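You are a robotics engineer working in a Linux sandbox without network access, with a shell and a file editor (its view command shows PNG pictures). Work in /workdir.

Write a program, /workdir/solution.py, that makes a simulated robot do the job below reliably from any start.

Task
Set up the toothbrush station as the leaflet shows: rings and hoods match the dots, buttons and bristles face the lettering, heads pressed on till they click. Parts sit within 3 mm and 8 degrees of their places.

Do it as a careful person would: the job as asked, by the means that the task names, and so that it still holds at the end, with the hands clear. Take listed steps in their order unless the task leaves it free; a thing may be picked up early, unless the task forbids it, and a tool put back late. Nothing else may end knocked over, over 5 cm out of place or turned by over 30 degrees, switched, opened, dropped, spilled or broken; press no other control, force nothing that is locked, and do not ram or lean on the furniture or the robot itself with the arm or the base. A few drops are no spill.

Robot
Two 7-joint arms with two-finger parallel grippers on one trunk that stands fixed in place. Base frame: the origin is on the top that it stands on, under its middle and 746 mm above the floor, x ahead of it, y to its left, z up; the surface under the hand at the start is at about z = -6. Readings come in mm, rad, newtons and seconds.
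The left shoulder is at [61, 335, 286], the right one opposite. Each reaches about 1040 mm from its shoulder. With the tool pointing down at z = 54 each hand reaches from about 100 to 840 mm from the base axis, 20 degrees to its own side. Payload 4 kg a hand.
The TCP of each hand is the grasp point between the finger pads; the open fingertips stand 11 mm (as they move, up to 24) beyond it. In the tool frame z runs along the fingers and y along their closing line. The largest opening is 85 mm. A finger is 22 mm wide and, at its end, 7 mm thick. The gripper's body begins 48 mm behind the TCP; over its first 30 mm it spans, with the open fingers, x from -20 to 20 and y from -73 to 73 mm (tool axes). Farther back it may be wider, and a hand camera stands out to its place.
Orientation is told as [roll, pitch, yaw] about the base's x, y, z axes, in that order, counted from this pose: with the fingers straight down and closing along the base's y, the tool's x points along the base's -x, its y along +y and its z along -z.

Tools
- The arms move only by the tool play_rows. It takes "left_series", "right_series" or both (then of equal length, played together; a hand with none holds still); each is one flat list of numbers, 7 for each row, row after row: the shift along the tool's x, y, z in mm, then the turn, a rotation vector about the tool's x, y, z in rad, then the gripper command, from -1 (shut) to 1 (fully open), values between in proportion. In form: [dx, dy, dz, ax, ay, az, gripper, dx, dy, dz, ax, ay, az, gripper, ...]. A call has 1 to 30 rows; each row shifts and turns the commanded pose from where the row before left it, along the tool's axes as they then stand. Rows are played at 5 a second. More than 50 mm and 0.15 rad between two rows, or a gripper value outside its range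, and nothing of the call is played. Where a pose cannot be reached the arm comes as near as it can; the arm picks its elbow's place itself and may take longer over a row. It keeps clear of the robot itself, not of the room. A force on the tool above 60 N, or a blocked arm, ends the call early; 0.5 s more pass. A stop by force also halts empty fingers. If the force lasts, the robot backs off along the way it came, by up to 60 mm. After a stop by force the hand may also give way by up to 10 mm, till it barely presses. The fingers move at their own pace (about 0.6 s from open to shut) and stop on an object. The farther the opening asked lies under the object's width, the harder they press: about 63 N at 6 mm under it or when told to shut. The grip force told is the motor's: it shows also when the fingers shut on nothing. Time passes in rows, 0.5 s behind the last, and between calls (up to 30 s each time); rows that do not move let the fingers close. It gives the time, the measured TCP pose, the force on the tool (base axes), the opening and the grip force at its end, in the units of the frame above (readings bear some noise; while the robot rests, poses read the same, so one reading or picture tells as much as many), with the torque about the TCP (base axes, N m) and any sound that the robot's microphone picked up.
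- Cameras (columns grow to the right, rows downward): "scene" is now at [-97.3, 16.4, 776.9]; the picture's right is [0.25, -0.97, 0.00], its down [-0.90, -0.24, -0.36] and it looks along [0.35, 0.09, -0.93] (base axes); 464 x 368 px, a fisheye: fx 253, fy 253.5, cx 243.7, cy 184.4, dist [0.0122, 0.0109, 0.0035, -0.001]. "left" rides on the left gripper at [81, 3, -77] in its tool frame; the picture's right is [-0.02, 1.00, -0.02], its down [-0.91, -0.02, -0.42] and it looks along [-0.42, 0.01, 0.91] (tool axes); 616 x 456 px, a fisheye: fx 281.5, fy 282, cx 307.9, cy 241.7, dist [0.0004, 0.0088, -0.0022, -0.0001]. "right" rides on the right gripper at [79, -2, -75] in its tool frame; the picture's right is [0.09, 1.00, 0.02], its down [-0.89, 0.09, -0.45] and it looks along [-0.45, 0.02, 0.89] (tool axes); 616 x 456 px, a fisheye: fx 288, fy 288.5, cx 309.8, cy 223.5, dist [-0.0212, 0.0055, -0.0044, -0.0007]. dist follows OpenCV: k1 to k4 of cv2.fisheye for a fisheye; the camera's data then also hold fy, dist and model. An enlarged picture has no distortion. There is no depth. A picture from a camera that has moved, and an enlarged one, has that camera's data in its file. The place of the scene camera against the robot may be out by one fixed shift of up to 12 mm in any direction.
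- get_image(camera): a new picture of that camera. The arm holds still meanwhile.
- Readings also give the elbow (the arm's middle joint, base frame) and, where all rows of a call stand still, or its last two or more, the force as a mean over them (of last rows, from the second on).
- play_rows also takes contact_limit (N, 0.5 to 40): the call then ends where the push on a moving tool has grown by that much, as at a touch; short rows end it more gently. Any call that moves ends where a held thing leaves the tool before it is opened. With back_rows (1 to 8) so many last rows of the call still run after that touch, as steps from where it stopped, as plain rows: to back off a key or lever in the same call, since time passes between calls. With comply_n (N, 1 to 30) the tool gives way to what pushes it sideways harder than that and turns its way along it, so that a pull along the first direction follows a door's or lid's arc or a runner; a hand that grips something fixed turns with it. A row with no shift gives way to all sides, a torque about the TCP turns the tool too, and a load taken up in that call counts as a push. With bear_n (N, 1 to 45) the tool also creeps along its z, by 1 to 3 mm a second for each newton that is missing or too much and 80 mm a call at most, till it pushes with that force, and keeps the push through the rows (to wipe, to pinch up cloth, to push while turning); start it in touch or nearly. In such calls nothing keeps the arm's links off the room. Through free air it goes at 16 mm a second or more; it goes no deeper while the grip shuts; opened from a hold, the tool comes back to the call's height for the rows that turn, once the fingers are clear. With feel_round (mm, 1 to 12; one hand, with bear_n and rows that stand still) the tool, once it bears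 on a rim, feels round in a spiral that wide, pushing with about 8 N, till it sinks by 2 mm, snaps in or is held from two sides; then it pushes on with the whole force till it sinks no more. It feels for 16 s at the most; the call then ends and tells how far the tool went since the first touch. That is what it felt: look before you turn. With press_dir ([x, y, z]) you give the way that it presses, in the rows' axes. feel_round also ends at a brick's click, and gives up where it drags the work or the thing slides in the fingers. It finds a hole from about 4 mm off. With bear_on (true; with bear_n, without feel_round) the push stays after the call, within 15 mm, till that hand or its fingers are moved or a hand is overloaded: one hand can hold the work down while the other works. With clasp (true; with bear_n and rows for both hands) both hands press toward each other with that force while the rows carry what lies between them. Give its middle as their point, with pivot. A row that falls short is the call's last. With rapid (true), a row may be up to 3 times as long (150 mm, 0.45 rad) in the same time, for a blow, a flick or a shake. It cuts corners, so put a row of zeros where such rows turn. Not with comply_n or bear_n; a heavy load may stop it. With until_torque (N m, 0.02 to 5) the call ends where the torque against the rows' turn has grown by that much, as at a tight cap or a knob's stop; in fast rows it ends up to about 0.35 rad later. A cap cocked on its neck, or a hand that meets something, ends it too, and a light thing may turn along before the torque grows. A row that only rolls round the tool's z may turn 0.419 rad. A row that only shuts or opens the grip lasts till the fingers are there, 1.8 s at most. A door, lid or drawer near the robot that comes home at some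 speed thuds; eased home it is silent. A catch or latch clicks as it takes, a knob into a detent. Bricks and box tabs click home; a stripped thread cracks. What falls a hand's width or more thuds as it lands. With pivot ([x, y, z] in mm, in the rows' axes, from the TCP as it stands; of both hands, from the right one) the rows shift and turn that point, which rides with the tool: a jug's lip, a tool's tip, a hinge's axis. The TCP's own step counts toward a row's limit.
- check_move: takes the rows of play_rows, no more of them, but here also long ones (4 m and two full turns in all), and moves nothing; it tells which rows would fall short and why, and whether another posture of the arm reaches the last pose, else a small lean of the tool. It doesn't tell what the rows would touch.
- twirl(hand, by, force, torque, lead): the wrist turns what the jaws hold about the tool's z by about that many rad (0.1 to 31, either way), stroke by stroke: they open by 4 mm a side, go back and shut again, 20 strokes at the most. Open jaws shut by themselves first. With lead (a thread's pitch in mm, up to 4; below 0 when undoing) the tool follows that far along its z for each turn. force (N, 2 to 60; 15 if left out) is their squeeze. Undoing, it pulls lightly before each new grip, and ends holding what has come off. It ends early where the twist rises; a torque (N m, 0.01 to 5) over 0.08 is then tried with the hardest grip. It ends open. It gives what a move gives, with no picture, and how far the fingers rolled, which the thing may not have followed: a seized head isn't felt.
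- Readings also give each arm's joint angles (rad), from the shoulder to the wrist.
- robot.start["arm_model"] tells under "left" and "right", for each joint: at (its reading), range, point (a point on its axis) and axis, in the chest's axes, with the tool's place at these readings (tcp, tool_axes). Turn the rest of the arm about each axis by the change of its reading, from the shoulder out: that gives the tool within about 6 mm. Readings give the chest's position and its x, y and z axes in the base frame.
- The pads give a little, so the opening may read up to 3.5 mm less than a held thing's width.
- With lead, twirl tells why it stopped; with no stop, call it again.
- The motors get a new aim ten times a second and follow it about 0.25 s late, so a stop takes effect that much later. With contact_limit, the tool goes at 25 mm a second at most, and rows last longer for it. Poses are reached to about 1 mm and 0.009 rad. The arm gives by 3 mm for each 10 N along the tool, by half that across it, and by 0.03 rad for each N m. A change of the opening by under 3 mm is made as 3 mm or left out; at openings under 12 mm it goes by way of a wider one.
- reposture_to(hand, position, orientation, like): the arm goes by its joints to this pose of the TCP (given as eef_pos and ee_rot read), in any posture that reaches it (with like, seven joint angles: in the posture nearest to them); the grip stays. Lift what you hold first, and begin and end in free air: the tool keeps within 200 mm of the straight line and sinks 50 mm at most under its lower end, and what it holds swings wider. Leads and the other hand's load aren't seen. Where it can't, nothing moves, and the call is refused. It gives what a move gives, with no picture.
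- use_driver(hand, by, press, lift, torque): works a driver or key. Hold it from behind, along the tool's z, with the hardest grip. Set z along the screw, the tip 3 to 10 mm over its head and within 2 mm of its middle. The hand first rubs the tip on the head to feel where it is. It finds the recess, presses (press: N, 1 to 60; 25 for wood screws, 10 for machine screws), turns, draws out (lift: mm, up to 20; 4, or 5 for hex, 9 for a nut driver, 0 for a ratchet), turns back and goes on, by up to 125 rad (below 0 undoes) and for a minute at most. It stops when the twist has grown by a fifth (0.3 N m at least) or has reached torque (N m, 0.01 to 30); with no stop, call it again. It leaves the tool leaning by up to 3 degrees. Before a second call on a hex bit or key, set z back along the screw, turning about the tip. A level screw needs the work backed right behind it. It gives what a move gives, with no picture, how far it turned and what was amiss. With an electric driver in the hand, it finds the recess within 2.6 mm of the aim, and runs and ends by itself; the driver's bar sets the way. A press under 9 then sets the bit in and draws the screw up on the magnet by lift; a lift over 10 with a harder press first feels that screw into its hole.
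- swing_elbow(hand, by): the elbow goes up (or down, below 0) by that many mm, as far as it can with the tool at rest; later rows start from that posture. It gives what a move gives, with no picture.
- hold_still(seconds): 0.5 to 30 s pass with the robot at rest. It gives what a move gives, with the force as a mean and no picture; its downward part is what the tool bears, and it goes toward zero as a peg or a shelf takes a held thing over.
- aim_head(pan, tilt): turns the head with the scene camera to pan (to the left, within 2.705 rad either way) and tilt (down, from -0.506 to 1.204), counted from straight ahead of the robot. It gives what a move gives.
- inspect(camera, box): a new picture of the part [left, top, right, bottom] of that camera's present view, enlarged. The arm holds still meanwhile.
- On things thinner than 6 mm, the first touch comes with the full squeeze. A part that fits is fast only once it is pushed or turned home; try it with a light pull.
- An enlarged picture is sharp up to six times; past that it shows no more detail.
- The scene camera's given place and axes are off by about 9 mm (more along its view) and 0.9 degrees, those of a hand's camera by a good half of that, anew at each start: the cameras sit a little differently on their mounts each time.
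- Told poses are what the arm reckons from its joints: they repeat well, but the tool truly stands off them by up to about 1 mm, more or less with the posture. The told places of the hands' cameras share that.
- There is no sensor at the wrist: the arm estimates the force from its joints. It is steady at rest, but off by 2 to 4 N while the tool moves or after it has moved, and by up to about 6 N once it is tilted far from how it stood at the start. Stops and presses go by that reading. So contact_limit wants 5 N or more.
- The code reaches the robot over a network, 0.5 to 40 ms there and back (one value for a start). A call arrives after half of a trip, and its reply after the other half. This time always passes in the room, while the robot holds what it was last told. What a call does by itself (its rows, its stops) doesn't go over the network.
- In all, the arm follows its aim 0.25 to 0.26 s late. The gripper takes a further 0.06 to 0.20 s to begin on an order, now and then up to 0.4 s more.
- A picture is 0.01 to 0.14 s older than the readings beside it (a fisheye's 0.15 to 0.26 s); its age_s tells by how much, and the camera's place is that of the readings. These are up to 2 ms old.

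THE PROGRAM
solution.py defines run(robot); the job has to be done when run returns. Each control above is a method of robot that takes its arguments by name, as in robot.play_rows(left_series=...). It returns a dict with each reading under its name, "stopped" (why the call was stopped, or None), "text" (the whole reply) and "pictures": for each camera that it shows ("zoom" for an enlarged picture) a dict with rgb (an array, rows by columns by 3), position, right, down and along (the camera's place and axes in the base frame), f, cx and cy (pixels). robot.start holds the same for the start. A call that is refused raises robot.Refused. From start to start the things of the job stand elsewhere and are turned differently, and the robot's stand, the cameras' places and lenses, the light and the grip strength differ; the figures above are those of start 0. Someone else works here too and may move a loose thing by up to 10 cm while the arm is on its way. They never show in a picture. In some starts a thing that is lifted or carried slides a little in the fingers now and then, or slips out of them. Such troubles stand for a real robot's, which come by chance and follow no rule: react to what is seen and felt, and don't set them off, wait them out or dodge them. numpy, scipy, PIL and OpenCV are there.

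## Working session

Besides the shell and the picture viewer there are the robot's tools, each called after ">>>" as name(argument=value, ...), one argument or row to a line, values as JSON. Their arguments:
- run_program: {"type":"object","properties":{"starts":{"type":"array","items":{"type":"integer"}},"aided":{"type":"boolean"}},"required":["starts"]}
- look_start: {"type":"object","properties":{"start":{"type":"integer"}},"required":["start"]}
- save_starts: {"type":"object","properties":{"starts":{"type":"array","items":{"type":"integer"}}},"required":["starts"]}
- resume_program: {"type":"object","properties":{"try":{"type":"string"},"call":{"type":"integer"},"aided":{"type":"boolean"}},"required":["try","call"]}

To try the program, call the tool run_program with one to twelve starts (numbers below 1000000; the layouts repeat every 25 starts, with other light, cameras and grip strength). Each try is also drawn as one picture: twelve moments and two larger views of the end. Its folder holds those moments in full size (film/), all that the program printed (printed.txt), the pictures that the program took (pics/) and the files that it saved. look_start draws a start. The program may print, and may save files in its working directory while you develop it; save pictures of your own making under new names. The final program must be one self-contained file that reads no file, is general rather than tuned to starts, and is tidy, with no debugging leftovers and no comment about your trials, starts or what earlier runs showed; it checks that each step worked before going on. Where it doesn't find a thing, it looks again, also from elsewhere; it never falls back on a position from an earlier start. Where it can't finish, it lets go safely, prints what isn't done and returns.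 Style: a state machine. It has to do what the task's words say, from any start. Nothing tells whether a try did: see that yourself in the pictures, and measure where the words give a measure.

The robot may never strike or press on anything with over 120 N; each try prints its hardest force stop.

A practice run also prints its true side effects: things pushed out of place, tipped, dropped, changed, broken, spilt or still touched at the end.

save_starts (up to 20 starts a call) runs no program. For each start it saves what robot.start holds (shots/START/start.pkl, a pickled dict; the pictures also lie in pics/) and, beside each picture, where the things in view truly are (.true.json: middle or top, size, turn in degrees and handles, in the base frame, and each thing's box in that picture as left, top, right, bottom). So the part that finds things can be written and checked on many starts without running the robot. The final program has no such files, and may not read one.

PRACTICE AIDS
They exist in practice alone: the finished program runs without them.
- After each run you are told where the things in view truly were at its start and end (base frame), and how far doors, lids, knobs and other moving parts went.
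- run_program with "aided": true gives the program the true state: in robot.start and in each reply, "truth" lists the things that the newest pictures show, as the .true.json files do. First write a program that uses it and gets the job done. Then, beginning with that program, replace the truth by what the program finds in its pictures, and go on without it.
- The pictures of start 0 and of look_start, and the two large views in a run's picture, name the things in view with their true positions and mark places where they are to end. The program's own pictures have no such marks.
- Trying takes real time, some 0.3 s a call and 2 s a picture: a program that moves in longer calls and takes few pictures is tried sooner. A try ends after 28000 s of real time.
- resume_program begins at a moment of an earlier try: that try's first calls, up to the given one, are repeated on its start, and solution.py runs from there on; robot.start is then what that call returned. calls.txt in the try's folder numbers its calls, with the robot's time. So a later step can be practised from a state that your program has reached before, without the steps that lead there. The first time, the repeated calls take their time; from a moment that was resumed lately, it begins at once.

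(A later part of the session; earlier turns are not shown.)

```bash
cd /workdir && cat src/i_*.py src/j_*.py
```

```text
# ---------------------------------------------------------------- choosing a grasp

TILTS = (0.0, -0.25, 0.25, -0.5, 0.5, -0.65, 0.65, -0.8, 0.8, -2.35, 2.35)
ROOM_TO_LEAN = np.array([[-200.0, -640.0], [600.0, 470.0]])

Grip = collections.namedtuple("Grip", "azimuth width point cost")

GRIPS = {
    "timer": [Grip(0, 24, (0, 0, 65), 0)],
    "beaker": [Grip(0, 53.5, (0, 0, 66), 0)],
    "ring": [Grip(0, 21.4, (0, 0, 4.4), 0)],
    "tray": [Grip(0, 31.6, (0, 0, 36), 0)],
    "hood": [Grip(0, 22.5, (0, 0, 17), 0), Grip(QUARTER, 19.3, (0, 0, 17), 0)],
    "handle": [Grip(quarters * QUARTER, (29, 26)[quarters % 2] - narrowing, (0, 0, z), cost)
               for z, narrowing, cost in ((108, 0, 0), (119, 0.8, 1), (129, 2.2, 2)) for quarters in range(4)],
    "head": [Grip(side * QUARTER, 11.5, (0, 0, 63), 0) for side in (-1, 1)]
            + [Grip(azimuth, 15.5, (0, -4.25, 63), 4) for azimuth in (0, np.pi)],
}


class Move(collections.namedtuple("Move", "cost arm part spin grasp goal width opening")):
    """How a part gets to a goal pose. grasp is the tool's pose in the part's frame, turned by the symmetry spin."""

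    @property
    def pick(self):
        return self.part.pose @ self.spin @ self.grasp

    @property
    def clearance(self):
        """How far above the pick the open fingers are clear of the part."""
        return self.part.top + 8 - lowest_point(self.pick, self.opening)


def centred(held, grasp):
    """A part's pose in the tool's frame once the pads have squared it and brought it to their middle."""
    planned = inverse(grasp)
    return shift((held - planned)[:3, 3] * (1, 0, 1)) @ planned


class Prism:
    """The upright block with rounded corners that holds some points and all below them.

    berth is the room to be left round it for being known only roughly."""

    def __init__(self, points, berth=0.0):
        flat = points[:, :2].astype(np.float32)
        centre, size, angle = cv2.minAreaRect(flat)
        spare = max(size[0] * size[1] - cv2.contourArea(cv2.convexHull(flat)), 0)
        self.centre = np.array(centre)
        self.axes = turn(Z * np.radians(angle))[:2, :2]
        self.corner = min(np.sqrt(spare / (4 - np.pi)), min(size) / 2)
        self.core = np.array(size) / 2 - self.corner
        self.top = points[:, 2].max()
        self.berth = berth

    def beside(self, points):
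        offsets = np.abs((points[..., :2] - self.centre) @ self.axes) - self.core
        return norm(np.maximum(offsets, 0)) + np.minimum(offsets.max(-1), 0) - self.corner - self.berth

    def gap(self, points):
        """The least room between the block and points; heights are known well and count double."""
        above = 2 * (points[:, 2] - self.top) - self.berth
        low = above < 30
        return np.maximum(self.beside(points[low]), above[low]).min(initial=30.0)


def crowding(points, prisms):
    """The cost of coming so near to things; infinite at a touch."""
    low, high = points[:, :2].min(0), points[:, :2].max(0)
    cost = 0.0
    for prism in prisms:
        if norm(prism.centre - np.clip(prism.centre, low, high)) < norm(prism.core) + prism.corner + prism.berth + 15:
            gap = prism.gap(points)
            if gap < 1.5:
                return np.inf
            cost += (max(14 - gap, 0) / 7) ** 2
    return cost


def route(arm, goal, body, prisms):
    """Poses from above the tool to above a goal, just so high that body (tool frame) passes over all things."""
    poses = arm.arc(goal)
    heights = []
    for pose in poses:
        points = apply(pose, body)
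        rise = 100 - points[:, 2].min()
        for prism in prisms:
            rise = max(rise, prism.top + 22 - points[prism.beside(points) < 40, 2].min(initial=np.inf))
        while rise < 0 and arm.posture(shift(Z * rise) @ pose) is None:
            rise += 15
        heights.append(pose[2, 3] + rise)
    heights[0], heights[-1] = max(heights[0], arm.aim[2, 3]), max(heights[-1], goal[2, 3])
    heights = np.minimum(np.maximum.accumulate(heights), np.maximum.accumulate(heights[::-1])[::-1])
    steps = np.arange(len(poses))
    heights = (heights - 25 * np.abs(steps - steps[:, None])).max(1)
    return [at_height(pose, z) for pose, z in zip(poses, heights)]


def strain(arm, pose):
    """The cost of an arm's posture at a pose, to which it comes straight down; infinite out of reach."""
    overhead = None if arm.posture(pose) is None else arm.overhead(pose)
    if overhead is None:
        return np.inf
    postures = [arm.posture(between) for between in (pose, shift(Z * 50) @ pose, shift(Z * 110) @ pose, overhead)]
    if any(posture is None for posture in postures):
        return np.inf
    _, _, _, bend, twist, _, roll = np.array(postures).T
    wrist = (arm.wrist(pose) + arm.shoulder)[:2]
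    low, high = np.minimum(ROOM_TO_LEAN[0], pose[:2, 3] - 40), np.maximum(ROOM_TO_LEAN[1], pose[:2, 3] + 40)
    if np.ptp(roll) > 2 or (wrist < low).any() or (wrist > high).any():
        return np.inf
    return (4 * max(bend.max() - 2.3, 0) + 2 * max(0.9 - bend.min(), 0) + 2 * max(np.abs(roll).max() - 2.2, 0)
            + max(np.abs(twist).max() - 1.0, 0) + norm(arm.wrist(pose)) / 500
            + 6 * sum(not apart(pose, failed, 30, 0.4) for failed in arm.failed))


def spins(kind):
    return [turn(Z * 2 * np.pi * index / SYMMETRY[kind]) for index in range(SYMMETRY[kind])]


def cheapest(options, extra):
    """The (cost, option) that is least once extra(option) is added to the costs, or (inf, None)."""
    best = np.inf, None
    for cost, option in sorted(options, key=lambda entry: entry[0]):
        if cost >= best[0]:
            break
        best = min(best, (cost + extra(option), option), key=lambda entry: entry[0])
    return best


def plan_move(arm, part, goals, prisms, bound=np.inf):
    """The best Move by which an arm brings a part to one of the goal poses, or None."""
    best = None
    for tilt, grip in itertools.product(TILTS, GRIPS[part.kind]):
        cost = grip.cost + 3 * abs(tilt) + (tilt != 0)
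        if cost >= bound:
            continue
        width = grip.width * part.scale
        shut = hand_skin(round(width))
        grasp = hand_pose(np.array(grip.point) * part.scale, grip.azimuth, tilt) @ shift(Z * (11 - tip_reach(width)))
        picks = []
        for spin in spins(part.kind):
            pick = part.pose @ spin @ grasp
            if abs(pick[2, 1]) > 0.3 or pick[2, 2] > -0.55:
                continue
            pick = shift(Z * max(part.bottom + 2 - apply(pick, shut)[:, 2].min(), 0)) @ pick
            reach = strain(arm, pick) + 10 * abs(pick[2, 1])
            picks += [(reach + extra, (spin, pick, round(width + room))) for room, extra in ((14, 0), (7, 0.7))]
        pick_cost, choice = cheapest(picks, lambda option: crowding(apply(option[1], hand_skin(option[2])), prisms))
        if cost + pick_cost >= bound:
            continue
        spin, pick, opening = choice
        grasp = inverse(part.pose @ spin) @ pick
        places = []
        for goal in goals:
            place = goal @ grasp
            reach = strain(arm, place)
            if reach < np.inf and abs(place[2, 1]) < 0.3 and place[2, 2] < -0.55:
                places.append((reach + 0.3 * abs(arm.posture(place)[6] - arm.posture(pick)[6]), goal))
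        place_cost, goal = cheapest(places, lambda pose: crowding(apply(pose @ grasp, hand_skin(round(width + 7))), prisms))
        if cost + pick_cost + place_cost < bound:
            bound = cost + pick_cost + place_cost
            best = Move(bound, arm, part, spin, grasp, goal, width, opening)
    return best


def loosen(arm, handle, rack):
    """A handle that stands askew jams in its socket: it is turned square while it is pressed down and rocked."""
    askew = wrap(yaw_of(handle.pose) - yaw_of(rack.pose), np.pi)
    twist = -askew if abs(askew) < 0.91 else -wrap(askew, QUARTER)
    if abs(twist) < 0.1:
        return
    pivot, start = shift(handle.point((0, 0, 9))), arm.aim
    count = 8 * int(abs(twist) / 0.09 + 1)
    arm.move(shift(Z * -11) @ start, speed=15)
    arm.move(*(shift(Z * -11) @ pivot @ turn(rack.pose[:3, 0] * 0.06 * np.sin(index * np.pi / 4))
               @ turn(Z * twist * index / count) @ inverse(pivot) @ start for index in range(1, count + 1)))
    arm.move(shift(Z * 11) @ arm.aim, speed=30)
# ---------------------------------------------------------------- what is where

TABLE = np.array([[-80.0, -680.0], [760.0, 620.0]])
TRUNK = [lathe("foot", (-10, 50), (45, 50)), Solid("block", corners((-80, 50), (-35, 35), (45, 112))),
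         Solid("mast", corners((-100, 25), (-25, 25), (112, 800)))]


def area_round(points, margin):
    return np.array([points[:, :2].min(0) - margin, points[:, :2].max(0) + margin])


class Scene:
    """The parts, and the props among which they stand: station, leaflet, board and rack."""

    def __init__(self, station, shoulders):
        self.robot = TRUNK + [lathe("arm", (-300, 55), (55, 55)).moved(shift(shoulder)) for shoulder in shoulders]
        self.props = {"station": station}
        self.parts = []
        self.table = station.pose[2, 3]

    @property
    def station(self):
        return self.props["station"]

    def things(self, *but):
        return [thing for thing in (*self.props.values(), *self.parts) if thing not in but]

    def blockers(self, thing, *but):
        """The solids that may hide some of a thing."""
        near = [other for other in self.things(thing, *but)
                if norm(other.middle - thing.middle) < 2 * other.shape.radius + thing.shape.radius + 60]
        return self.robot + [solid for other in near for solid in other.solids()]

    def prisms(self, *but):
        """The room that a hand has to keep out of."""
        prisms = [Prism(solid.points, 5) for solid in self.robot]
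        for thing in self.things(*but):
            if thing.kind == "leaflet":
                prisms += [Prism(thing.point(corners((-210, 210), (y, 186), [38 + 1.73 * y])), 6)
                           for y in range(0, 150, 19)]
            else:
                prisms += [Prism(solid.points) for solid in thing.solids()]
        return prisms

    def find_prop(self, kind, views):
        """Finds the board, the largest wooden thing, or the leaflet, which stands beyond the station."""
        model = resting(Thing(kind, 1.0, np.eye(4)), -Z)
        if kind == "board":
            places = blobs(model, views, TABLE, self.table, 1)
        else:
            places = self.station.point(corners((-270, -90, 90, 270), (240, 400), [0])) * (1, 1, 0)
        best = 0.35
        for place in places:
            thing = model.at(shift(place + Z * self.table) @ model.pose)
            thing, standout = close_in(thing, best_views(thing, views, 12), period=2 * np.pi / SYMMETRY[kind])
            if standout > best:
                best = standout
                self.props[kind] = fit(thing, best_views(thing, views, 12), (5, 5, 0, 0, 0, 0.05), reach=6)

    def find_rack(self, views):
        """The rack lies along the handles that stand in it."""
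        feet = sorted((part.pose[:3, 3] for part in self.parts if part.kind == "handle"), key=lambda foot: foot[1])
        if len(feet) == len(RACK_SOCKETS):
            pose = at_height(standing(np.mean(feet, 0), heading(feet[-1] - feet[0])), self.table)
            rack = Thing("rack", self.station.scale, pose)
            self.props["rack"] = fit(rack, best_views(rack, views), (1, 1, 0, 0, 0, 0.01), self.blockers(rack))

    def floors(self, model, area):
        """Where a part may rest: (height, area, test of a place) for the table and the top of each prop."""
        tops = {kind: Prism(prop.points()) for kind, prop in self.props.items()}
        yield self.table, area, lambda place: all(top.beside(place) > 0 for top in tops.values())
        if model.kind == "handle" and lean_of(model.pose) < 0.1:
            yield self.table + RACK_SOCKETS[0, 2] * model.scale, area, lambda place: tops["station"].beside(place) > 0
        for kind in tops.keys() - {"leaflet"}:
            within = np.clip(area_round(self.props[kind].points(), 25), *area)
            if np.ptp(within, axis=0).min() > 20:
                yield tops[kind].top, within, lambda place, top=tops[kind]: top.beside(place) < 3

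    def find_parts(self, kind, colour, count, views, area, sides):
        """Adds up to count more parts of a kind that rest on one of these sides. Returns those found."""
        rated = []
        for side in sides:
            model = resting(Thing(kind, self.station.scale, np.eye(4), colour), side)
            period = 2 * np.pi / (SYMMETRY[kind] if side[2] else 1)
            for z, within, bears in self.floors(model, area):
                for place in blobs(model, views, within, z, count + 4):
                    thing = model.at(shift(place + Z * z) @ model.pose)
                    if not bears(place) or self.taken(thing):
                        continue
                    some, blockers = best_views(thing, views, 5, self.robot), self.blockers(thing)
                    thing, standout = close_in(thing, some, blockers, period)
                    if standout > 0.15:
                        thing = fit(thing, some, ON_SUPPORT, blockers, reach=2)
                        edges = agreement(thing, some, blockers)[0]
                        rated.append((edges + standout / 2, thing))
        found = []
        self.rated = sorted(rated, key=lambda entry: -entry[0])
        for rating, thing in self.rated:
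            if len(found) < count and rating > 0.62 and not self.taken(thing):
                found.append(thing)
                self.parts.append(thing)
        for thing in found:
            thing.pose = oriented(thing, best_views(thing, views, 10, self.robot), self.blockers(thing)).pose
        return found

    def free_spots(self, *but):
        """A few places on the table with room round them."""
        step = 20
        plane = grid(np.arange(120, 460, step), np.arange(-440, 400, step), self.table)
        room = np.min([prism.beside(plane) - prism.top / 12 for prism in self.prisms(*but)], 0)
        return [plane[index] for index in peaks(room, 4, 35, 8)]

    def taken(self, thing):
        """Whether a known part fills the place of this one."""
        return any(norm(part.middle - thing.middle) < 13 or solid.hides(thing.middle[None], thing.middle + Z, 3)[0]
                   for part in self.parts for solid in part.solids())

    def track(self, thing, views, spread, *but):
        """Fits a thing anew if the last of the views still shows it about there. Returns whether it does."""
        blockers = self.blockers(thing, *but)
        found = best_fit([thing, close_in(thing, views, blockers)[0]], views, spread, blockers)
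        edges, paint = agreement(found, views[-1:], blockers)
        there = edges > 0.5 and paint > 0.2
        if there:
            thing.pose = found.pose
        return there

    def gone(self, thing, view):
        """Whether a view shows a thing's place clearly, and empty."""
        blockers = self.blockers(thing)
        if view.shows(thing.points()).mean() < 0.9:
            return False
        if len(contour(thing, view, blockers).points) < 0.7 * len(contour(thing, view).points):
            return False
        edges, paint = agreement(fit(thing, [view], ON_SUPPORT, blockers), [view], blockers)
        return edges + paint / 2 < 0.35
```

```bash
cd /workdir && cat src/k_*.py
```

```text
# ---------------------------------------------------------------- the job

STEPS = (("timer", "tray"), ("beaker",), ("handle",), ("ring",), ("head",), ("hood",))
# How far a part goes into or over its host, from how far above that it is aimed,
# and how far under its width the fingers are told to shut.
Handling = collections.namedtuple("Handling", "entry hover squeeze")
HANDLING = {"timer": Handling(22, 20, 5), "tray": Handling(22, 20, 5), "beaker": Handling(22, 20, 5),
            "handle": Handling(22, 65, 8), "ring": Handling(33, 18, 4), "head": Handling(24, 20, 11),
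            "hood": Handling(25, 20, 4)}
# Camera places over one half of the table (x, y, azimuth), and toward a spot (distance, azimuth, tilt).
LOOKOUTS = ((170, 460, QUARTER), (430, 410, 0.0), (410, 130, 0.0), (170, 110, -QUARTER))
CLOSE_LOOKS = ((330, -2.6, -0.1), (380, -QUARTER, 0.2), (290, -0.2, -0.42), (320, 1.2, -0.1))
SEARCH_LOOKS = ((400, -2.6, -0.1), (430, -QUARTER, 0.1), (380, -0.2, -0.42), (400, 1.2, -0.1))
FRONT_LOOKS = ((320, -2.6, 0.2), (320, -3.5, 0.2))
TILES = corners((70, 320, 570), (-510, -255, 0, 255, 510), [20])
# How far off a thing may be: three shifts and three turns.
NEARBY = (2, 2, 0.3, 0.004, 0.004, 0.15)
IN_HAND = (1.5, 1, 0.5, 0.02, 0.03, 0.03)
STATION_PLAY = (1.5, 1.5, 0.3, 0, 0, 0.002)
HOST_PLAY = (1.5, 1.5, 0.3, 0.005, 0.005, 0.01)
IN_SEAT = (1.5, 1.5, 1.5, 0.02, 0.02, 0.1)
MOST_TRIES = 8
MOST_MISSES = 6
MOST_SURVEYS = 5
MOST_HALTS = 40

State = enum.Enum("State", "PREPARE SURVEY CHOOSE APPROACH GRASP LIFT CARRY AIM INSERT PRESS RELEASE VERIFY "
                           "INSPECT SEARCH RECOVER FINISH DONE")


class Seat:
    """A part's place, at an offset from its host: the station, or the part in the seat below."""

    def __init__(self, kind, offset, colour=None, below=None, after=None):
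        self.kind = kind
        self.offset = np.array(offset, float)
        self.position = self.offset + (below.position if below else 0)
        self.colour = colour
        self.below = below
        self.after = after or below
        self.part = None
        self.inspected = False
        self.tries = 0

    def __str__(self):
        return f"{self.colour} {self.kind}" if self.colour else self.kind

    @property
    def ready(self):
        return self.part is None and self.tries < MOST_TRIES and (self.after is None or self.after.part is not None)

    def takes(self, part):
        return (part.kind, part.colour) == (self.kind, self.colour)

    def goal(self, station):
        return standing(station.point(self.position), yaw_of(station.pose))

    def holds(self, part, station):
        """Whether a part sits well in this seat. Parts on a handle share its play in the station."""
        goal = self.goal(station)
        askew = wrap(yaw_of(part.pose) - yaw_of(goal), 2 * np.pi / SYMMETRY[self.kind]) * (SYMMETRY[self.kind] <= 2)
        distance, angle = (4.5, 0.12) if self.below else (3.0, 0.06)
        return norm(part.middle - part.at(goal).middle) < distance and max(abs(askew), lean_of(part.pose)) < angle


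def seats_for(colours):
    """All seats in the leaflet's order, for the dots' colours from left to right."""
    wells = [Seat(kind, (*at, WELL_FLOOR)) for kind, at, _ in WELLS]
    handles = [seat for seat in wells if seat.kind == "handle"]
    rings = [Seat("ring", (0, 0, 128), colours[COLUMNS.index(seat.offset[0])], seat) for seat in handles]
    heads = [Seat("head", (0, 0, 137.3), None, ring.below, ring) for ring in rings]
    hoods = [Seat("hood", (0, -4.25, 52.3), ring.colour, head) for ring, head in zip(rings, heads)]
    return wells + rings + heads + hoods


class Job:
    """The state machine. Each state is the method of its name, which returns the next state."""

    def __init__(self, robot):
        self.robot = robot
        self.arms = [Arm(robot, name) for name in ("left", "right")]
        self.arm = self.arms[0]  # the arm at work; the other one is parked
        self.scene = None
        self.seats = []
        self.move = None         # the planned Move of a part
        self.seat = None         # the seat that it goes to; None if it is only set down
        self.held = None         # its pose in the tool's frame while it is gripped
        self.origin = None       # its pose when it was lifted
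        self.goal = None         # the pose at which it is to be let go
        self.lost = []           # parts that are no longer where they were
        self.surveys = 0
        self.halts = 0
        self.misses = 0

    def run(self):
        state = State.PREPARE
        while state is not State.DONE:
            try:
                state = getattr(self, state.name.lower())()
            except (Halted, self.robot.Refused):
                self.halts += 1
                state = State.RECOVER if self.halts < MOST_HALTS else State.FINISH

    # -------- getting about

    def other(self, arm):
        return self.arms[arm is self.arms[0]]

    def parking(self, arm):
        middle = self.scene.station.middle[1] if self.scene else 0.0
        return hand_pose((260, np.clip(middle + arm.side * 400, -500, 420), 350), 0)

    def park(self, arm):
        if apart(arm.aim, self.parking(arm), 5, 0.1):
            arm.move(arm.arc(arm.aim)[0])
            arm.swing(self.parking(arm))

    def engage(self, arm):
        self.park(self.other(arm))
        self.arm = arm

    def travel(self, goal, *load):
        """Brings the tool over all things to above a goal."""
        body = hand_skin(round(max(self.arm.opening, self.arm.asked)))[::3]
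        body = np.vstack([body, *(apply(self.held, part.shape.points) for part in load)])
        self.arm.follow(route(self.arm, goal, body, self.scene.prisms(*load)[len(self.scene.robot):]))

    def look_round(self, spot, radius, looks):
        """Views of a spot from those of several sides that the hand can get to."""
        arm, views = self.arm, []
        for distance, azimuth, tilt in looks:
            pose = arm.viewpoint(spot, distance, arm.side * azimuth, tilt)
            prisms = self.obstacles(arm) if self.scene else []
            if strain(arm, pose) < np.inf and not crowding(apply(pose, hand_skin(round(FULL_OPENING))), prisms):
                arm.move(arm.arc(pose)[0])
                arm.asked = FULL_OPENING
                arm.follow([*arm.arc(pose), pose])
                views.append(arm.look(ball(spot, radius)))
        return views

    # -------- keeping track of the parts

    def loose(self):
        return [part for part in self.scene.parts if all(seat.part is not part for seat in self.seats)]

    def missing(self):
        """How many parts of each (kind, colour) are still to be found."""
        return (collections.Counter((seat.kind, seat.colour) for seat in self.seats)
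                - collections.Counter((part.kind, part.colour) for part in self.scene.parts))

    def find_missing(self, views, area, fallen):
        for (kind, colour), count in sorted(self.missing().items(), key=lambda item: -SHAPES[item[0][0]].radius):
            sides = (-Z, *SIDES[kind]) if fallen or kind == "hood" else (-Z,)
            self.scene.find_parts(kind, colour, count, views, area, sides)
            if kind == "handle" and "rack" not in self.scene.props:
                self.scene.find_rack(views)

    def lose(self, part):
        self.scene.parts.remove(part)
        self.lost.append(part)
        return State.SEARCH

    def holding(self):
        return self.arm.opening > max(self.arm.asked + 1, self.move.width - 5)

    @property
    def place(self):
        """The tool's pose that brings the held part to its goal."""
        return self.goal @ inverse(self.held)

    # -------- planning

    def obstacles(self, arm, *but):
        return self.scene.prisms(*but) + [Prism(outline(800, 100, at=self.parking(self.other(arm))[:2, 3]))]

    def plan(self, parts, goals, *but):
        """The best Move of one of the parts to one of the goals, or None."""
        best = None
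        for part, arm in sorted(itertools.product(parts, self.arms), key=lambda pair: -pair[1].side * pair[0].middle[1]):
            best = plan_move(arm, part, goals, self.obstacles(arm, part, *but), best.cost if best else np.inf) or best
        return best

    def plan_seating(self, seat):
        """A Move of a loose part straight into a seat. One that is nearly there already goes first."""
        goal = seat.goal(self.scene.station)
        parts = [part for part in self.loose() if seat.takes(part)]
        parts = [part for part in parts if not apart(part.pose, goal, 25, np.pi)] or parts
        covered = [seat.below.part] if seat.kind == "hood" else []
        return self.plan(parts, [goal @ spin for spin in spins(seat.kind)], *covered)

    def plan_detour(self, seat):
        """A Move to a free spot: of a part for a seat, to be taken anew from there, or of one that is in its way."""
        parts = [part for part in self.loose() if seat.takes(part)]
        neighbours = [other for other in self.loose() if any(0 < norm(other.middle - part.middle) < 110 for part in parts)]
        for part in parts + neighbours:
            spots = self.scene.free_spots()
            for side in (-Z, X, -X, Y, -Y) if lean_of(part.pose) > 2 else (-Z,):
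                rest = resting(part, side).pose
                move = self.plan([part], [standing(spot, yaw) @ rest for spot in spots for yaw in np.arange(12) * np.pi / 6])
                if move:
                    return move
        return None

    # -------- states

    def prepare(self):
        for arm in self.arms:
            arm.move(at_height(arm.aim, max(arm.aim[2, 3], 310)),
                     shift((320, arm.shoulder[1], 350) - arm.aim[:3, 3]) @ arm.aim)
        self.robot.aim_head(pan=0.0, tilt=1.05)
        self.park(self.arm)
        return State.SURVEY

    def survey(self):
        """Both hands look over the table. The first time, the station's dots show how their cameras sit."""
        self.surveys += 1
        views, station = [], self.scene and self.scene.station
        for arm in self.arms:
            self.engage(arm)
            self.park(arm)
            arm.asked = FULL_OPENING
            for x, y, azimuth in LOOKOUTS:
                spot = np.array([x, arm.side * y, 0.0])
                pose = arm.viewpoint(spot, 440, arm.side * azimuth, -0.42)
                arm.follow([*arm.arc(pose), pose])
                views.append(arm.look(ball(spot, 400)))
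                station = station or find_station(views[-1], STATION_TOP - 5)
                views += [arm.look(tile + corners((-150, 150), (-150, 150), [0])) for tile in TILES if arm.faces(tile)]
            if station and not self.scene:
                views += self.look_round(station.point(DOTS.mean(0)), 115, CLOSE_LOOKS)
        if not self.scene:
            for reach in (20, 5):
                sightings = read_dots(views, station, reach)
                station, misfit = calibrate(sightings, station)
            balance(views, station)
            self.scene = Scene(station, [arm.shoulder for arm in self.arms])
            self.seats = seats_for(dot_colours(sightings))
        for kind in OWN_SIZE:
            self.scene.find_prop(kind, views)
        for fallen in (False, True):
            self.find_missing(views, TABLE, fallen)
        self.park(self.arm)
        return State.CHOOSE

    def choose(self):
        """Plans the next move of the first step that isn't done. Each step is inspected before the next."""
        for kinds in STEPS:
            seats = [seat for seat in self.seats if seat.kind in kinds]
            for planner, seat in itertools.product((self.plan_seating, self.plan_detour), seats):
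                self.move = planner(seat) if seat.ready else None
                if self.move:
                    seat.tries += 1
                    self.seat = seat if planner == self.plan_seating else None
                    return State.APPROACH
            if any(seat.part and not seat.inspected for seat in seats):
                return State.INSPECT
        return State.FINISH

    def approach(self):
        """Comes down over the part, looking twice whether it and its neighbours are still there."""
        arm, part = self.move.arm, self.move.part
        self.engage(arm)
        arm.asked = self.move.opening
        planned = self.move.pick
        self.travel(planned)
        views = [arm.look(ball(part.middle, 120))]
        for other in self.loose():
            if self.scene.gone(other, views[0]):
                return self.lose(other)
        self.scene.track(part, views, ON_SUPPORT)
        arm.move(shift(Z * self.move.clearance) @ self.move.pick, speed=100, settle=2)
        views.append(arm.look(ball(part.middle, part.shape.radius + 12)))
        if part.kind == "hood":
            part.pose = oriented(part, views, self.scene.blockers(part)).pose
        if not self.scene.track(part, views, NEARBY):
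            return self.lose(part)
        return State.CHOOSE if apart(planned, self.move.pick, 9, 0.25) else State.GRASP

    def grasp(self):
        arm, part, pick = self.arm, self.move.part, self.move.pick
        above = shift(Z * self.move.clearance) @ pick
        arm.move(above, speed=50)
        arm.feel(pick)
        if (arm.pose - pick)[2, 3] < 3:
            arm.grip(self.move.width - HANDLING[part.kind].squeeze)
            if self.holding() and arm.opening < self.move.width + 2:
                self.held = centred(inverse(arm.pose) @ part.pose @ self.move.spin, self.move.grasp)
                self.goal, self.origin = self.move.goal, arm.pose @ self.held
                self.misses = arm.clicks = 0
                return State.LIFT if apart(self.origin, self.goal, 12, 0.3) else State.INSERT
            arm.grip(self.move.opening)
        arm.failed.append(pick)
        arm.move(above, speed=60)
        return self.lose(part)

    def lift(self):
        arm, part = self.arm, self.move.part
        rack = self.scene.props.get("rack")
        if part.kind == "handle" and rack and Prism(rack.points()).beside(part.middle) < 0 and part.bottom < rack.top - 5:
            loosen(arm, part, rack)
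            self.origin = arm.pose @ self.held
        arm.move(shift(Z * 30) @ arm.aim, speed=40)
        return State.CARRY if self.holding() else State.RECOVER

    def carry(self):
        self.travel(self.place, self.move.part)
        return State.AIM if self.holding() else State.RECOVER

    def aim(self):
        """Hovers over the goal and sees how the part hangs in the fingers and where its host stands."""
        arm, part, seat = self.arm, self.move.part, self.seat
        entry, hover, _ = HANDLING[part.kind]
        arm.move(shift(Z * (entry * part.scale + hover)) @ self.place, speed=100, settle=2)
        part.pose = arm.pose @ self.held
        view = arm.look(np.vstack([ball(part.middle, part.shape.radius + 5), ball(self.goal[:3, 3] + Z * 10, 38)]))
        slid = [part.at(shift(Z * -drop) @ arm.pose @ turn(Y * angle) @ self.held)
                for drop in (0, 3, 6, 10, 14) for angle in (0, -0.06, 0.06, -0.14, 0.14)]
        blockers = self.scene.blockers(part)
        seen = best_fit(slid, [view], IN_HAND, blockers, arm.pose)
        if agreement(seen, [view], blockers)[0] > 0.5:
            part.pose, self.held = seen.pose, inverse(arm.pose) @ seen.pose
        if seat:
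            host, play = (seat.below.part, HOST_PLAY) if seat.below else (self.scene.station, STATION_PLAY)
            host = fit(host, [view], play, self.scene.blockers(host), shift(host.point(seat.offset)))
            self.goal = standing(host.point(seat.offset), yaw_of(self.goal))
        unsure = unit(arm.pose[:3, 0] * (1, 1, 0))
        self.goal = shift(unsure * 1.5 * (self.misses // 2) * (-1) ** self.misses) @ self.goal
        arm.move(shift(Z * (entry * part.scale + 5)) @ self.place, speed=50)
        return State.INSERT

    def insert(self):
        """Lowers the part till it is borne. It has to have gone all the way by then."""
        arm, part = self.arm, self.move.part
        if (arm.aim - self.place)[2, 3] < 15:
            arm.move(at_height(self.place, arm.aim[2, 3] + 4), speed=15, turn_speed=0.2)
        borne = arm.feel(shift(Z * -9) @ self.place)
        short = (arm.pose - self.place)[2, 3]
        if not self.holding() or not self.seat:
            return State.RELEASE
        if borne and part.kind == "head" and short < 10:
            return State.PRESS
        if borne and short < 3.5:
            return State.RELEASE
        return self.miss(State.AIM) if apart(self.origin, self.goal, 12, 0.3) else State.RELEASE

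    def miss(self, again):
        """Counts a failed go at the goal. After too many, the part is taken back to where it came from."""
        self.misses += 1
        if self.misses < MOST_MISSES or not self.seat:
            return again
        self.arm.failed.append(self.place)
        self.seat, self.goal, self.misses = None, self.origin, 0
        return State.CARRY

    def press(self):
        """Pushes the head on, harder and harder, till it clicks."""
        arm = self.arm
        for _ in range(16):
            if arm.force[2] > (12 if arm.clicks else 49):
                break
            arm.move(shift(Z * -2) @ arm.aim, speed=12)
        arm.move(at_height(arm.aim, arm.pose[2, 3]), speed=30)
        return State.RELEASE

    def release(self):
        arm, part = self.arm, self.move.part
        arm.grip(self.move.width + 7)
        top = part.at(arm.pose @ self.held).top
        part.pose, self.held = self.goal, None
        if self.seat:
            self.seat.part, self.seat.inspected = part, False
        arm.move(shift(Z * (top + 12 - lowest_point(arm.pose, arm.asked))) @ arm.aim, speed=80, settle=2)
        return State.VERIFY

    def verify(self):
        """Sees whether the part stayed where it was let go."""
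        part = self.move.part
        view = self.arm.look(ball(part.middle, part.shape.radius + 18))
        there = self.scene.track(part, [view], NEARBY)
        if self.seat:
            return State.CHOOSE if there and self.seat.holds(part, self.scene.station) else State.INSPECT
        return State.CHOOSE if there else self.lose(part)

    def inspect(self):
        """Looks at newly seated parts from the front. One that sits badly counts as loose again."""
        seats = [seat for seat in self.seats if seat.part and not seat.inspected]
        points = np.vstack([seat.part.points() for seat in seats])
        spot = (points.min(0) + points.max(0)) / 2
        for seat in seats:
            seat.inspected = True
        views = []
        for arm in (self.arm, self.other(self.arm)):
            if len(views) < 2:
                self.engage(arm)
                views += self.look_round(spot, norm(points - spot).max() + 10, FRONT_LOOKS)
        for seat in seats if views else ():
            part, blockers = seat.part, self.scene.blockers(seat.part)
            rises = np.linspace(0, HANDLING[part.kind].entry, 6)
            seen = best_fit([part.at(shift(Z * rise) @ part.pose) for rise in rises], views, IN_SEAT, blockers)
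            part.pose = (oriented(seen, views, blockers) if part.kind == "handle" else seen).pose
            edges, paint = agreement(part, views, blockers)
            if edges + paint / 2 < 0.45:
                seat.part = None
                self.lose(part)
            elif not seat.holds(part, self.scene.station) and seat.tries < MOST_TRIES:
                seat.part = None
        return State.SEARCH if self.lost else State.CHOOSE

    def search(self):
        """Looks round where parts were last seen, and over the whole table if that doesn't do."""
        while self.lost:
            spot = self.lost.pop().middle * (1, 1, 0)
            self.engage(self.arms[int(spot[1] < self.scene.station.middle[1])])
            self.find_missing(self.look_round(spot, 170, SEARCH_LOOKS), area_round(spot[None], 170), True)
        return State.SURVEY if self.missing() and self.surveys < MOST_SURVEYS else State.CHOOSE

    def recover(self):
        """Goes on after a move that was cut short or a part that left the fingers."""
        arm = self.arm
        if not self.scene:
            return State.SURVEY if self.surveys < MOST_SURVEYS else State.FINISH
        if self.held is None:
            if self.move:
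                arm.failed.append(self.move.pick)
            return State.SEARCH if self.lost else State.CHOOSE
        arm.grip(arm.asked)
        if self.holding():
            self.misses += 2
            return self.miss(State.CARRY)
        if norm((arm.pose - self.place)[:2, 3]) < 8:
            return State.RELEASE
        self.move.part.pose, self.held = arm.pose @ self.held, None
        arm.grip(self.move.opening)
        return self.lose(self.move.part)

    def finish(self):
        """Sets down what is still held, takes the hands away and tells what isn't done."""
        with contextlib.suppress(Halted, self.robot.Refused):
            if self.held is not None:
                self.arm.feel(at_height(self.arm.aim, self.scene.table))
                self.arm.grip(self.move.opening)
            self.park(self.arm)
        undone = [str(seat) for seat in self.seats if seat.part is None] if self.scene else ["any part (no station seen)"]
        print("Not in place: " + ", ".join(undone) if undone else "The toothbrush station is set up.")
        return State.DONE


def run(robot):
    Job(robot).run()
```

```bash
cd /workdir && cat dev/hook.py dev/lib.py dev/resume.py dev/show.py dev/aimshow.py dev/ed.py rep.sh res.sh build.py
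```

```text
import pickle,time
_LOG=open('log.txt','w'); _N=[0,0]
np.set_printoptions(precision=2,suppress=True,linewidth=200)
def log(*a): print(*a,file=_LOG,flush=True)
class Spy:
    def __init__(s,robot):
        s._r=robot; s.start=robot.start; s.Refused=robot.Refused; s.truth=robot.start.get('truth')
    def __getattr__(s,k):
        f=getattr(s._r,k)
        def g(**kw):
            try: r=f(**kw)
            except s.Refused as e:
                log('   REFUSED',k,e); raise
            _N[0]+=1; s.last=r
            if r.get('pictures'): s.truth=r.get('truth')
            h=kw.get('hand') or ('left' if 'left_series' in kw else 'right')
            ex=[l for l in r['text'].split('\n') if l and not l.startswith(('t:','left_','right_','chest','head pan','left joints','right joints'))]
            if h+'_eef_pos' in r:
                o={a:b for a,b in kw.items() if 'series' not in a and a not in('position','orientation','like','hand')}
                log('   #%d %.1f'%(_N[0],r['t']),k[:4],len(kw.get(h+'_series',[]))//7,o or '',h[0],r[h+'_eef_pos'],r[h+'_ee_rot'],'F',r[h+'_ft_force'],'Tz',r[h+'_ft_torque'][2],'o',r[h+'_opening'],r[h+'_gripper_force'],'q',np.round(r[h+'_joint angles'],1).tolist(),r['stopped'] or '',ex or '')
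            elif k=='check_move' and 'every row' not in r['text']: log('   #%d'%_N[0],r['text'][:400])
            return r
        return g
_look=Arm.look
def _spy_look(self,points):
    v=_look(self,points); r=self.robot.last; c=dict(r['pictures']['zoom']); v.number=_N[0]
    c['rgb']=cv2.imencode('.png',c['rgb'])[1]
    pickle.dump(dict(cam=c,hand=self.name,pose=self.pose,opening=self.opening,truth=r.get('truth'),correction=self.camera.correction,bias=self.camera.bias,white=self.camera.white,tag=getattr(self,'tag','')),open('v%04d.pkl'%_N[0],'wb'))
    log('   look #%d'%_N[0],getattr(self,'tag',''))
    return v
Arm.look=_spy_look
def _ps(P): return '(%.1f %.1f %.1f | %.1f° lean %.1f°)'%(*P[:3,3],np.degrees(yaw_of(P)),np.degrees(lean_of(P)))
_J=[None]
def _vs(th):
    c=[t for t in (_J[0].robot.truth or []) if t['name'].endswith(str(th))]
    if not c: return ''
    t=min(c,key=lambda t:norm(th.middle-t['centre']))
    if norm(th.middle-t['centre'])>20 and th.kind in('head','handle','beaker'): return ''
    return ' TRUTH-err %s %.1f° tilt %s'%(np.round(th.middle-t['centre'],1),np.degrees(wrap(yaw_of(th.pose)-np.radians(t['yaw']),2*np.pi/SYMMETRY[th.kind]))*(SYMMETRY[th.kind]<3),t['tilt'])
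def _wrap(name):
    f=getattr(Job,name)
    def g(self):
        _J[0]=self
        for a in self.arms: a.tag=name.upper()+(' '+self.move.part.kind if self.move else '')
        log('>>',name.upper(),'#%d'%_N[0]); t=time.process_time()
        H=self.held; P=None if H is None else self.place; I=[(s,s.part) for s in self.seats if s.part and not s.inspected]
        try: r=f(self)
        except Exception as e: log('!! EXC',name,'#%d'%_N[0],type(e).__name__,[l for l in str(e).split('\n') if not l.startswith(('t:','left_','right_','chest','head pan','left joints','right joints'))]); raise
        m=self.move
        if name in('survey','search'):
            for th in self.scene.things() if self.scene else (): log(' =',th,_ps(th.pose),'%.3f'%th.scale,_vs(th))
            if self.scene and self.missing(): log('!! missing',dict(self.missing()))
        if name=='choose' and m: log('==','#%d'%_N[0],m.part,'' if self.seat else 'DETOUR !!',m.arm.name,'cost %.1f'%m.cost,'tilt %.2f %.2f'%(np.pi-lean_of(m.pick),np.pi-lean_of(m.goal@m.grasp)),'w %.1f'%m.width,m.opening,'grasp',m.grasp[:3,3],_ps(m.part.pose),'cpu %.1f'%(time.process_time()-t))
        if name=='aim':
            D=self.held; log(' * aim',m.part,'foot',(D-H)[:3,3],'rot',np.degrees(rotvec(D@inverse(H))),_AG[0],_vs(m.part),'goal',(self.goal-m.goal)[:3,3])
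        if name in('insert','press'): log(' *',name,m.part,(m.arm.pose-P)[:3,3],r.name,'clicks',m.arm.clicks)
        if name=='inspect':
            for s,p in I:
                G=s.goal(self.scene.station); log(' * inspect',p,'OK' if s.part else 'BAD !!',p.middle-p.at(G).middle,'%.1f° lean %.1f°'%(np.degrees(wrap(yaw_of(p.pose)-yaw_of(G),2*np.pi/SYMMETRY[p.kind])),np.degrees(lean_of(p.pose))),getattr(p,'ag',0),_vs(p))
        if r.name in('SEARCH','RECOVER','SURVEY') and name!='prepare' or (name,r.name) in(('verify','INSPECT'),('insert','AIM'),('approach','CHOOSE')): log('!!',name,'->',r.name,'#%d'%_N[0],m and m.part,[str(p) for p in self.lost])
        if name in('choose','aim','press','inspect','search','recover'):
            R=self.robot; self.robot=None
            for a in self.arms: a.robot=None
            try: open('job%04d_%s.pkl'%(_N[0],r.name),'wb').write(_dumps(self))
            finally:
                self.robot=R
                for a in self.arms: a.robot=R
        return r
    setattr(Job,name,g)
import io
class _P(pickle.Pickler):
    def persistent_id(s,o):
        if isinstance(o,type) and globals().get(o.__name__) is o: return o.__name__
class _U(pickle.Unpickler):
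    def persistent_load(s,n): return globals()[n]
def _dumps(o): b=io.BytesIO(); _P(b).dump(o); return b.getvalue()
if 'Job' in globals():
    for _s in State:
        if hasattr(Job,_s.name.lower()): _wrap(_s.name.lower())
    _track=Scene.track
    def _tr(self,th,*a,**k):
        P=th.pose; r=_track(self,th,*a,**k); log(' * track',th,r,(th.pose-P)[:3,3],'%.1f°'%np.degrees(wrap(yaw_of(th.pose)-yaw_of(P))),_AG[0],_vs(th)); return r
    Scene.track=_tr
if 'run' in globals(): run2=run
def run(robot):
    robot=Spy(robot); t0=time.time()
    try: run2(robot)
    except Exception:
        import traceback; print(traceback.format_exc()[-700:]); log(traceback.format_exc())
    log('wall',time.time()-t0,'cpu',time.process_time())
def load_job(robot,path):
    j=_U(open('/workdir/runs/'+path,'rb')).load(); j.robot=robot
    for a in j.arms: a.robot=robot; a.read(robot.start); a.aim=a.pose if norm((a.aim-a.pose)[:3,3])>14 else a.aim
    _N[0]=int(path.split('job')[-1][:4])
    return j
_play=Arm.play
def _pl(self,rows,goal,**o):
    r=_play(self,rows,goal,**o)
    if norm(np.array(rows).ravel())>0: log('     err',self.name[0],self.tag.replace(' ','_'),len(rows),'feel' if o else 'move',int(r),*np.round((self.pose-goal)[:3,3],1),*np.round(rotvec(self.pose@inverse(goal))*1000))
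    return r
Arm.play=_pl
_AG=[0]; _ag=agreement
def agreement(th,*a,**k):
    r=_ag(th,*a,**k); _AG[0]=th.ag=np.array(r); return r
import glob,pickle,sys,time
sys.path.insert(0,'/workdir/dev')
for _f in sorted(glob.glob('/workdir/src/*.py')): exec(compile(open(_f).read(),_f,'exec'))
from pk import montage
np.set_printoptions(precision=2,suppress=True,linewidth=200)
def raw(run):
    return [pickle.load(open(f,'rb')) for f in sorted(glob.glob(f'/workdir/runs/{run}/v*.pkl'))]
def survey(i):
    V=raw(f'007_start{i}')[:36]; cams={}
    for v in V:
        if 'dist' in v['cam']: cams.setdefault(v['hand'],Camera(v['hand'],v['cam']))
    views=[]
    for v in V:
        if 'dist' not in v['cam']:
            w=View(cams[v['hand']],v['cam']); w.tag=v['tag']; w.read=v['read']; views.append(w)
    truth={}
    for v in V:
        for t in v['truth']: truth[(t['name'],tuple(np.round(np.array(t['centre'])/6)))]=t
    T=[]
    for t in truth.values():
        if not any(u['name']==t['name'] and norm(np.array(u['centre'])-t['centre'])<4 for u in T): T.append(t)
    return cams,views,T
_C={}
def load(run,tags=None,nums=None):
    out=[]
    for f in sorted(glob.glob(f'/workdir/runs/{run}/v*.pkl')):
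        n=int(f[-8:-4])
        if nums is not None and n not in nums: continue
        d=pickle.load(open(f,'rb'))
        if tags is not None and not any(t in d['tag'] for t in tags): continue
        d['cam']['rgb']=cv2.imdecode(d['cam']['rgb'],1)
        c=Camera.__new__(Camera); c.name=d['hand']; c.correction=d['correction']; c.white=d['white']; c.bias=d.get('bias',np.zeros(3))
        v=View(c,d['cam'],[s.moved(d['pose']) for s in finger_solids(round(d['opening']))]); v.raw=d['cam']['rgb']; v.tag=d['tag']; v.number=n; v.truth=d['truth']; v.tool=d['pose']; v.opening=d['opening']; out.append(v)
    return out
def label(im,t):
    im=np.ascontiguousarray(im); cv2.putText(im,t,(5,24),0,0.8,(255,255,0),2); return im
def gain(im): return np.clip(im*(200/np.percentile(im,99)),0,255).astype(np.uint8)
def draw(v,things,blockers=(),crop=None,size=300,text=''):
    im=gain(v.raw); k=1; o=np.zeros(2)
    if crop is not None:
        u=v.project(crop); c=(u.min(0)+u.max(0))/2; h=np.ptp(u,axis=0).max()*0.6+6; k=size/(2*h); o=c-h
    else: k=size/im.shape[0]
    im=cv2.warpAffine(v.raw,np.array([[k,0,-o[0]*k],[0,k,-o[1]*k]]),(size,size),flags=cv2.INTER_LINEAR); im=gain(im)
    for t in things:
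        e=contour(t,v,blockers)
        for u,p in zip((v.project(e.points)-o)*k,e.painted): cv2.circle(im,tuple((u*8).round().astype(int).tolist()),6,(255,0,255) if p else(0,255,255),-1,cv2.LINE_AA,3)
    cv2.putText(im,text,(3,14),0,0.45,(255,255,0),1); return im
def tpose(t): return standing([t['centre'][0],t['centre'][1],t['foot_top_z'][0]],np.radians(t['yaw']))@shift((0,1.75*('head' in t['name']),0))
def tthing(t,s):
    w=t['name'].split(); return Thing(w[-1],s,tpose(t),w[0] if w[-1] in('ring','hood') else None)
def tri(obs):
    A=np.zeros((3,3)); b=np.zeros(3)
    for v,u in obs:
        d=unit(v.pose[:3,:3]@np.r_[(np.array(u)-v.centre)/v.focal,1]); M=np.eye(3)-np.outer(d,d); A+=M; b+=M@v.eye
    return np.linalg.solve(A,b)
def onz(v,u,z):
    d=v.pose[:3,:3]@np.r_[(np.array(u)-v.centre)/v.focal,1]; return v.eye+d*(z-v.eye[2])/d[2]
class _U(pickle.Unpickler):
    def persistent_load(s,n): return globals()[n]
def job(run,n): return _U(open(glob.glob(f'/workdir/runs/{run}/job{n:04d}_*.pkl')[0],'rb')).load()
def run(robot):
    j=load_job(robot,RESUME); state=State[RESUME.split('_')[-1][:-4]]
    while state is not State.DONE:
        try: state=getattr(j,state.name.lower())()
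        except (Halted,robot.Refused):
            j.halts+=1; state=State.RECOVER if j.halts<MOST_HALTS else State.FINISH
from lib import *
a=sys.argv; nums=[int(x) for x in a[4:] if x.isdigit()] or None; tags=[x for x in a[4:] if not x.isdigit()] or None
montage([label(gain(v.raw),f'{v.number} {v.tag}') for v in load(a[1],tags,nums)],int(a[2]),float(a[3]),'/workdir/pics/a.png')
from lib import *
run=sys.argv[1]; ims=[]
nums=[int(x) for x in sys.argv[2:] if x.isdigit()] or None; tags=['AIM '+x for x in sys.argv[2:] if not x.isdigit()] or None
V=load(run,tags,nums); size=580 if len(V)<=4 else 390 if len(V)<=9 else 290
for v in V:
    j=job(run,v.number); p=j.move.part; h=j.found[0]
    ims.append(draw(v,[p,h],crop=np.vstack([p.points(),ball(j.move.goal[:3,3]+Z*22,14)]),size=size,text=str(v.number)))
montage(ims,1170//size,1,'/workdir/pics/a.png')
def sub(f,a,b):
    f='/workdir/'+f; s=open(f).read(); assert s.count(a)==1,(f,a,s.count(a)); open(f,'w').write(s.replace(a,b))
def between(f,a,b,new):
    f='/workdir/'+f; s=open(f).read(); i=s.index(a); j=s.index(b,i) if b else len(s); open(f,'w').write(s[:i]+new+s[j:])
#!/bin/bash
cd /workdir; for d in runs/$1*; do echo "## $d: $(tail -n 3 $d/printed.txt | cut -c1-200)"; grep -E '!!|^wall|REFUSED' $d/log.txt | cut -c1-${2:-220} | head -${3:-25}; done
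#!/bin/bash
cd /workdir; f=$(ls runs/$1/job$(printf %04d $2)_*.pkl | head -1); echo "RESUME='${f#runs/}'" > /tmp/r.py; cat /tmp/r.py
python build.py /tmp/r.py dev/resume.py dev/hook.py; rm -f log.txt
import glob,sys
parts=[open(f).read().rstrip('\n') for f in sorted(glob.glob('/workdir/src/*.py'))+sys.argv[1:]]
open('/workdir/solution.py','w').write('\n\n\n'.join(parts)+'\n')
import runpy
assert callable(runpy.run_path('/workdir/solution.py')['run'])
```

```bash
cd /workdir && ls runs/023_start28 | head -30; ls runs/023_start28 | wc -l; ls runs/; du -sh runs; df -h /workdir | tail -1
```

```text
calls.txt
film
film.png
job0115_APPROACH.pkl
job0129_INSERT.pkl
job0133_APPROACH.pkl
job0145_INSERT.pkl
job0149_INSPECT.pkl
job0160_APPROACH.pkl
job0160_CHOOSE.pkl
job0176_INSERT.pkl
job0180_APPROACH.pkl
job0195_APPROACH.pkl
job0195_CHOOSE.pkl
job0211_INSERT.pkl
job0215_INSPECT.pkl
job0221_APPROACH.pkl
job0221_CHOOSE.pkl
job0242_INSERT.pkl
job0246_INSERT.pkl
job0250_INSERT.pkl
job0254_INSERT.pkl
job0258_INSERT.pkl
job0262_INSERT.pkl
job0269_INSERT.pkl
job0293_APPROACH.pkl
job0293_CHOOSE.pkl
job0312_INSERT.pkl
job0316_APPROACH.pkl
job0332_INSERT.pkl
277
002_start3
003_start3
004_start3
005_start3
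007_start0
007_start1
007_start2
007_start3
007_start4
007_start5
007_start6
007_start7
007_start8
007_start9
008_start2
008_start7
009_start0
009_start1
009_start2
009_start27
009_start3
009_start5
010_start2
010_start7
010_start8
011_start7
012_start7
013_start7
014_start7
016_start26
016_start30
017_start26
017_start28
018_start26
019_start26
020_start26
021_start28
022_start28
023_start25
023_start27
023_start28
1.9G	runs
/dev/vda        252G  3.3G   78G   5% /
```

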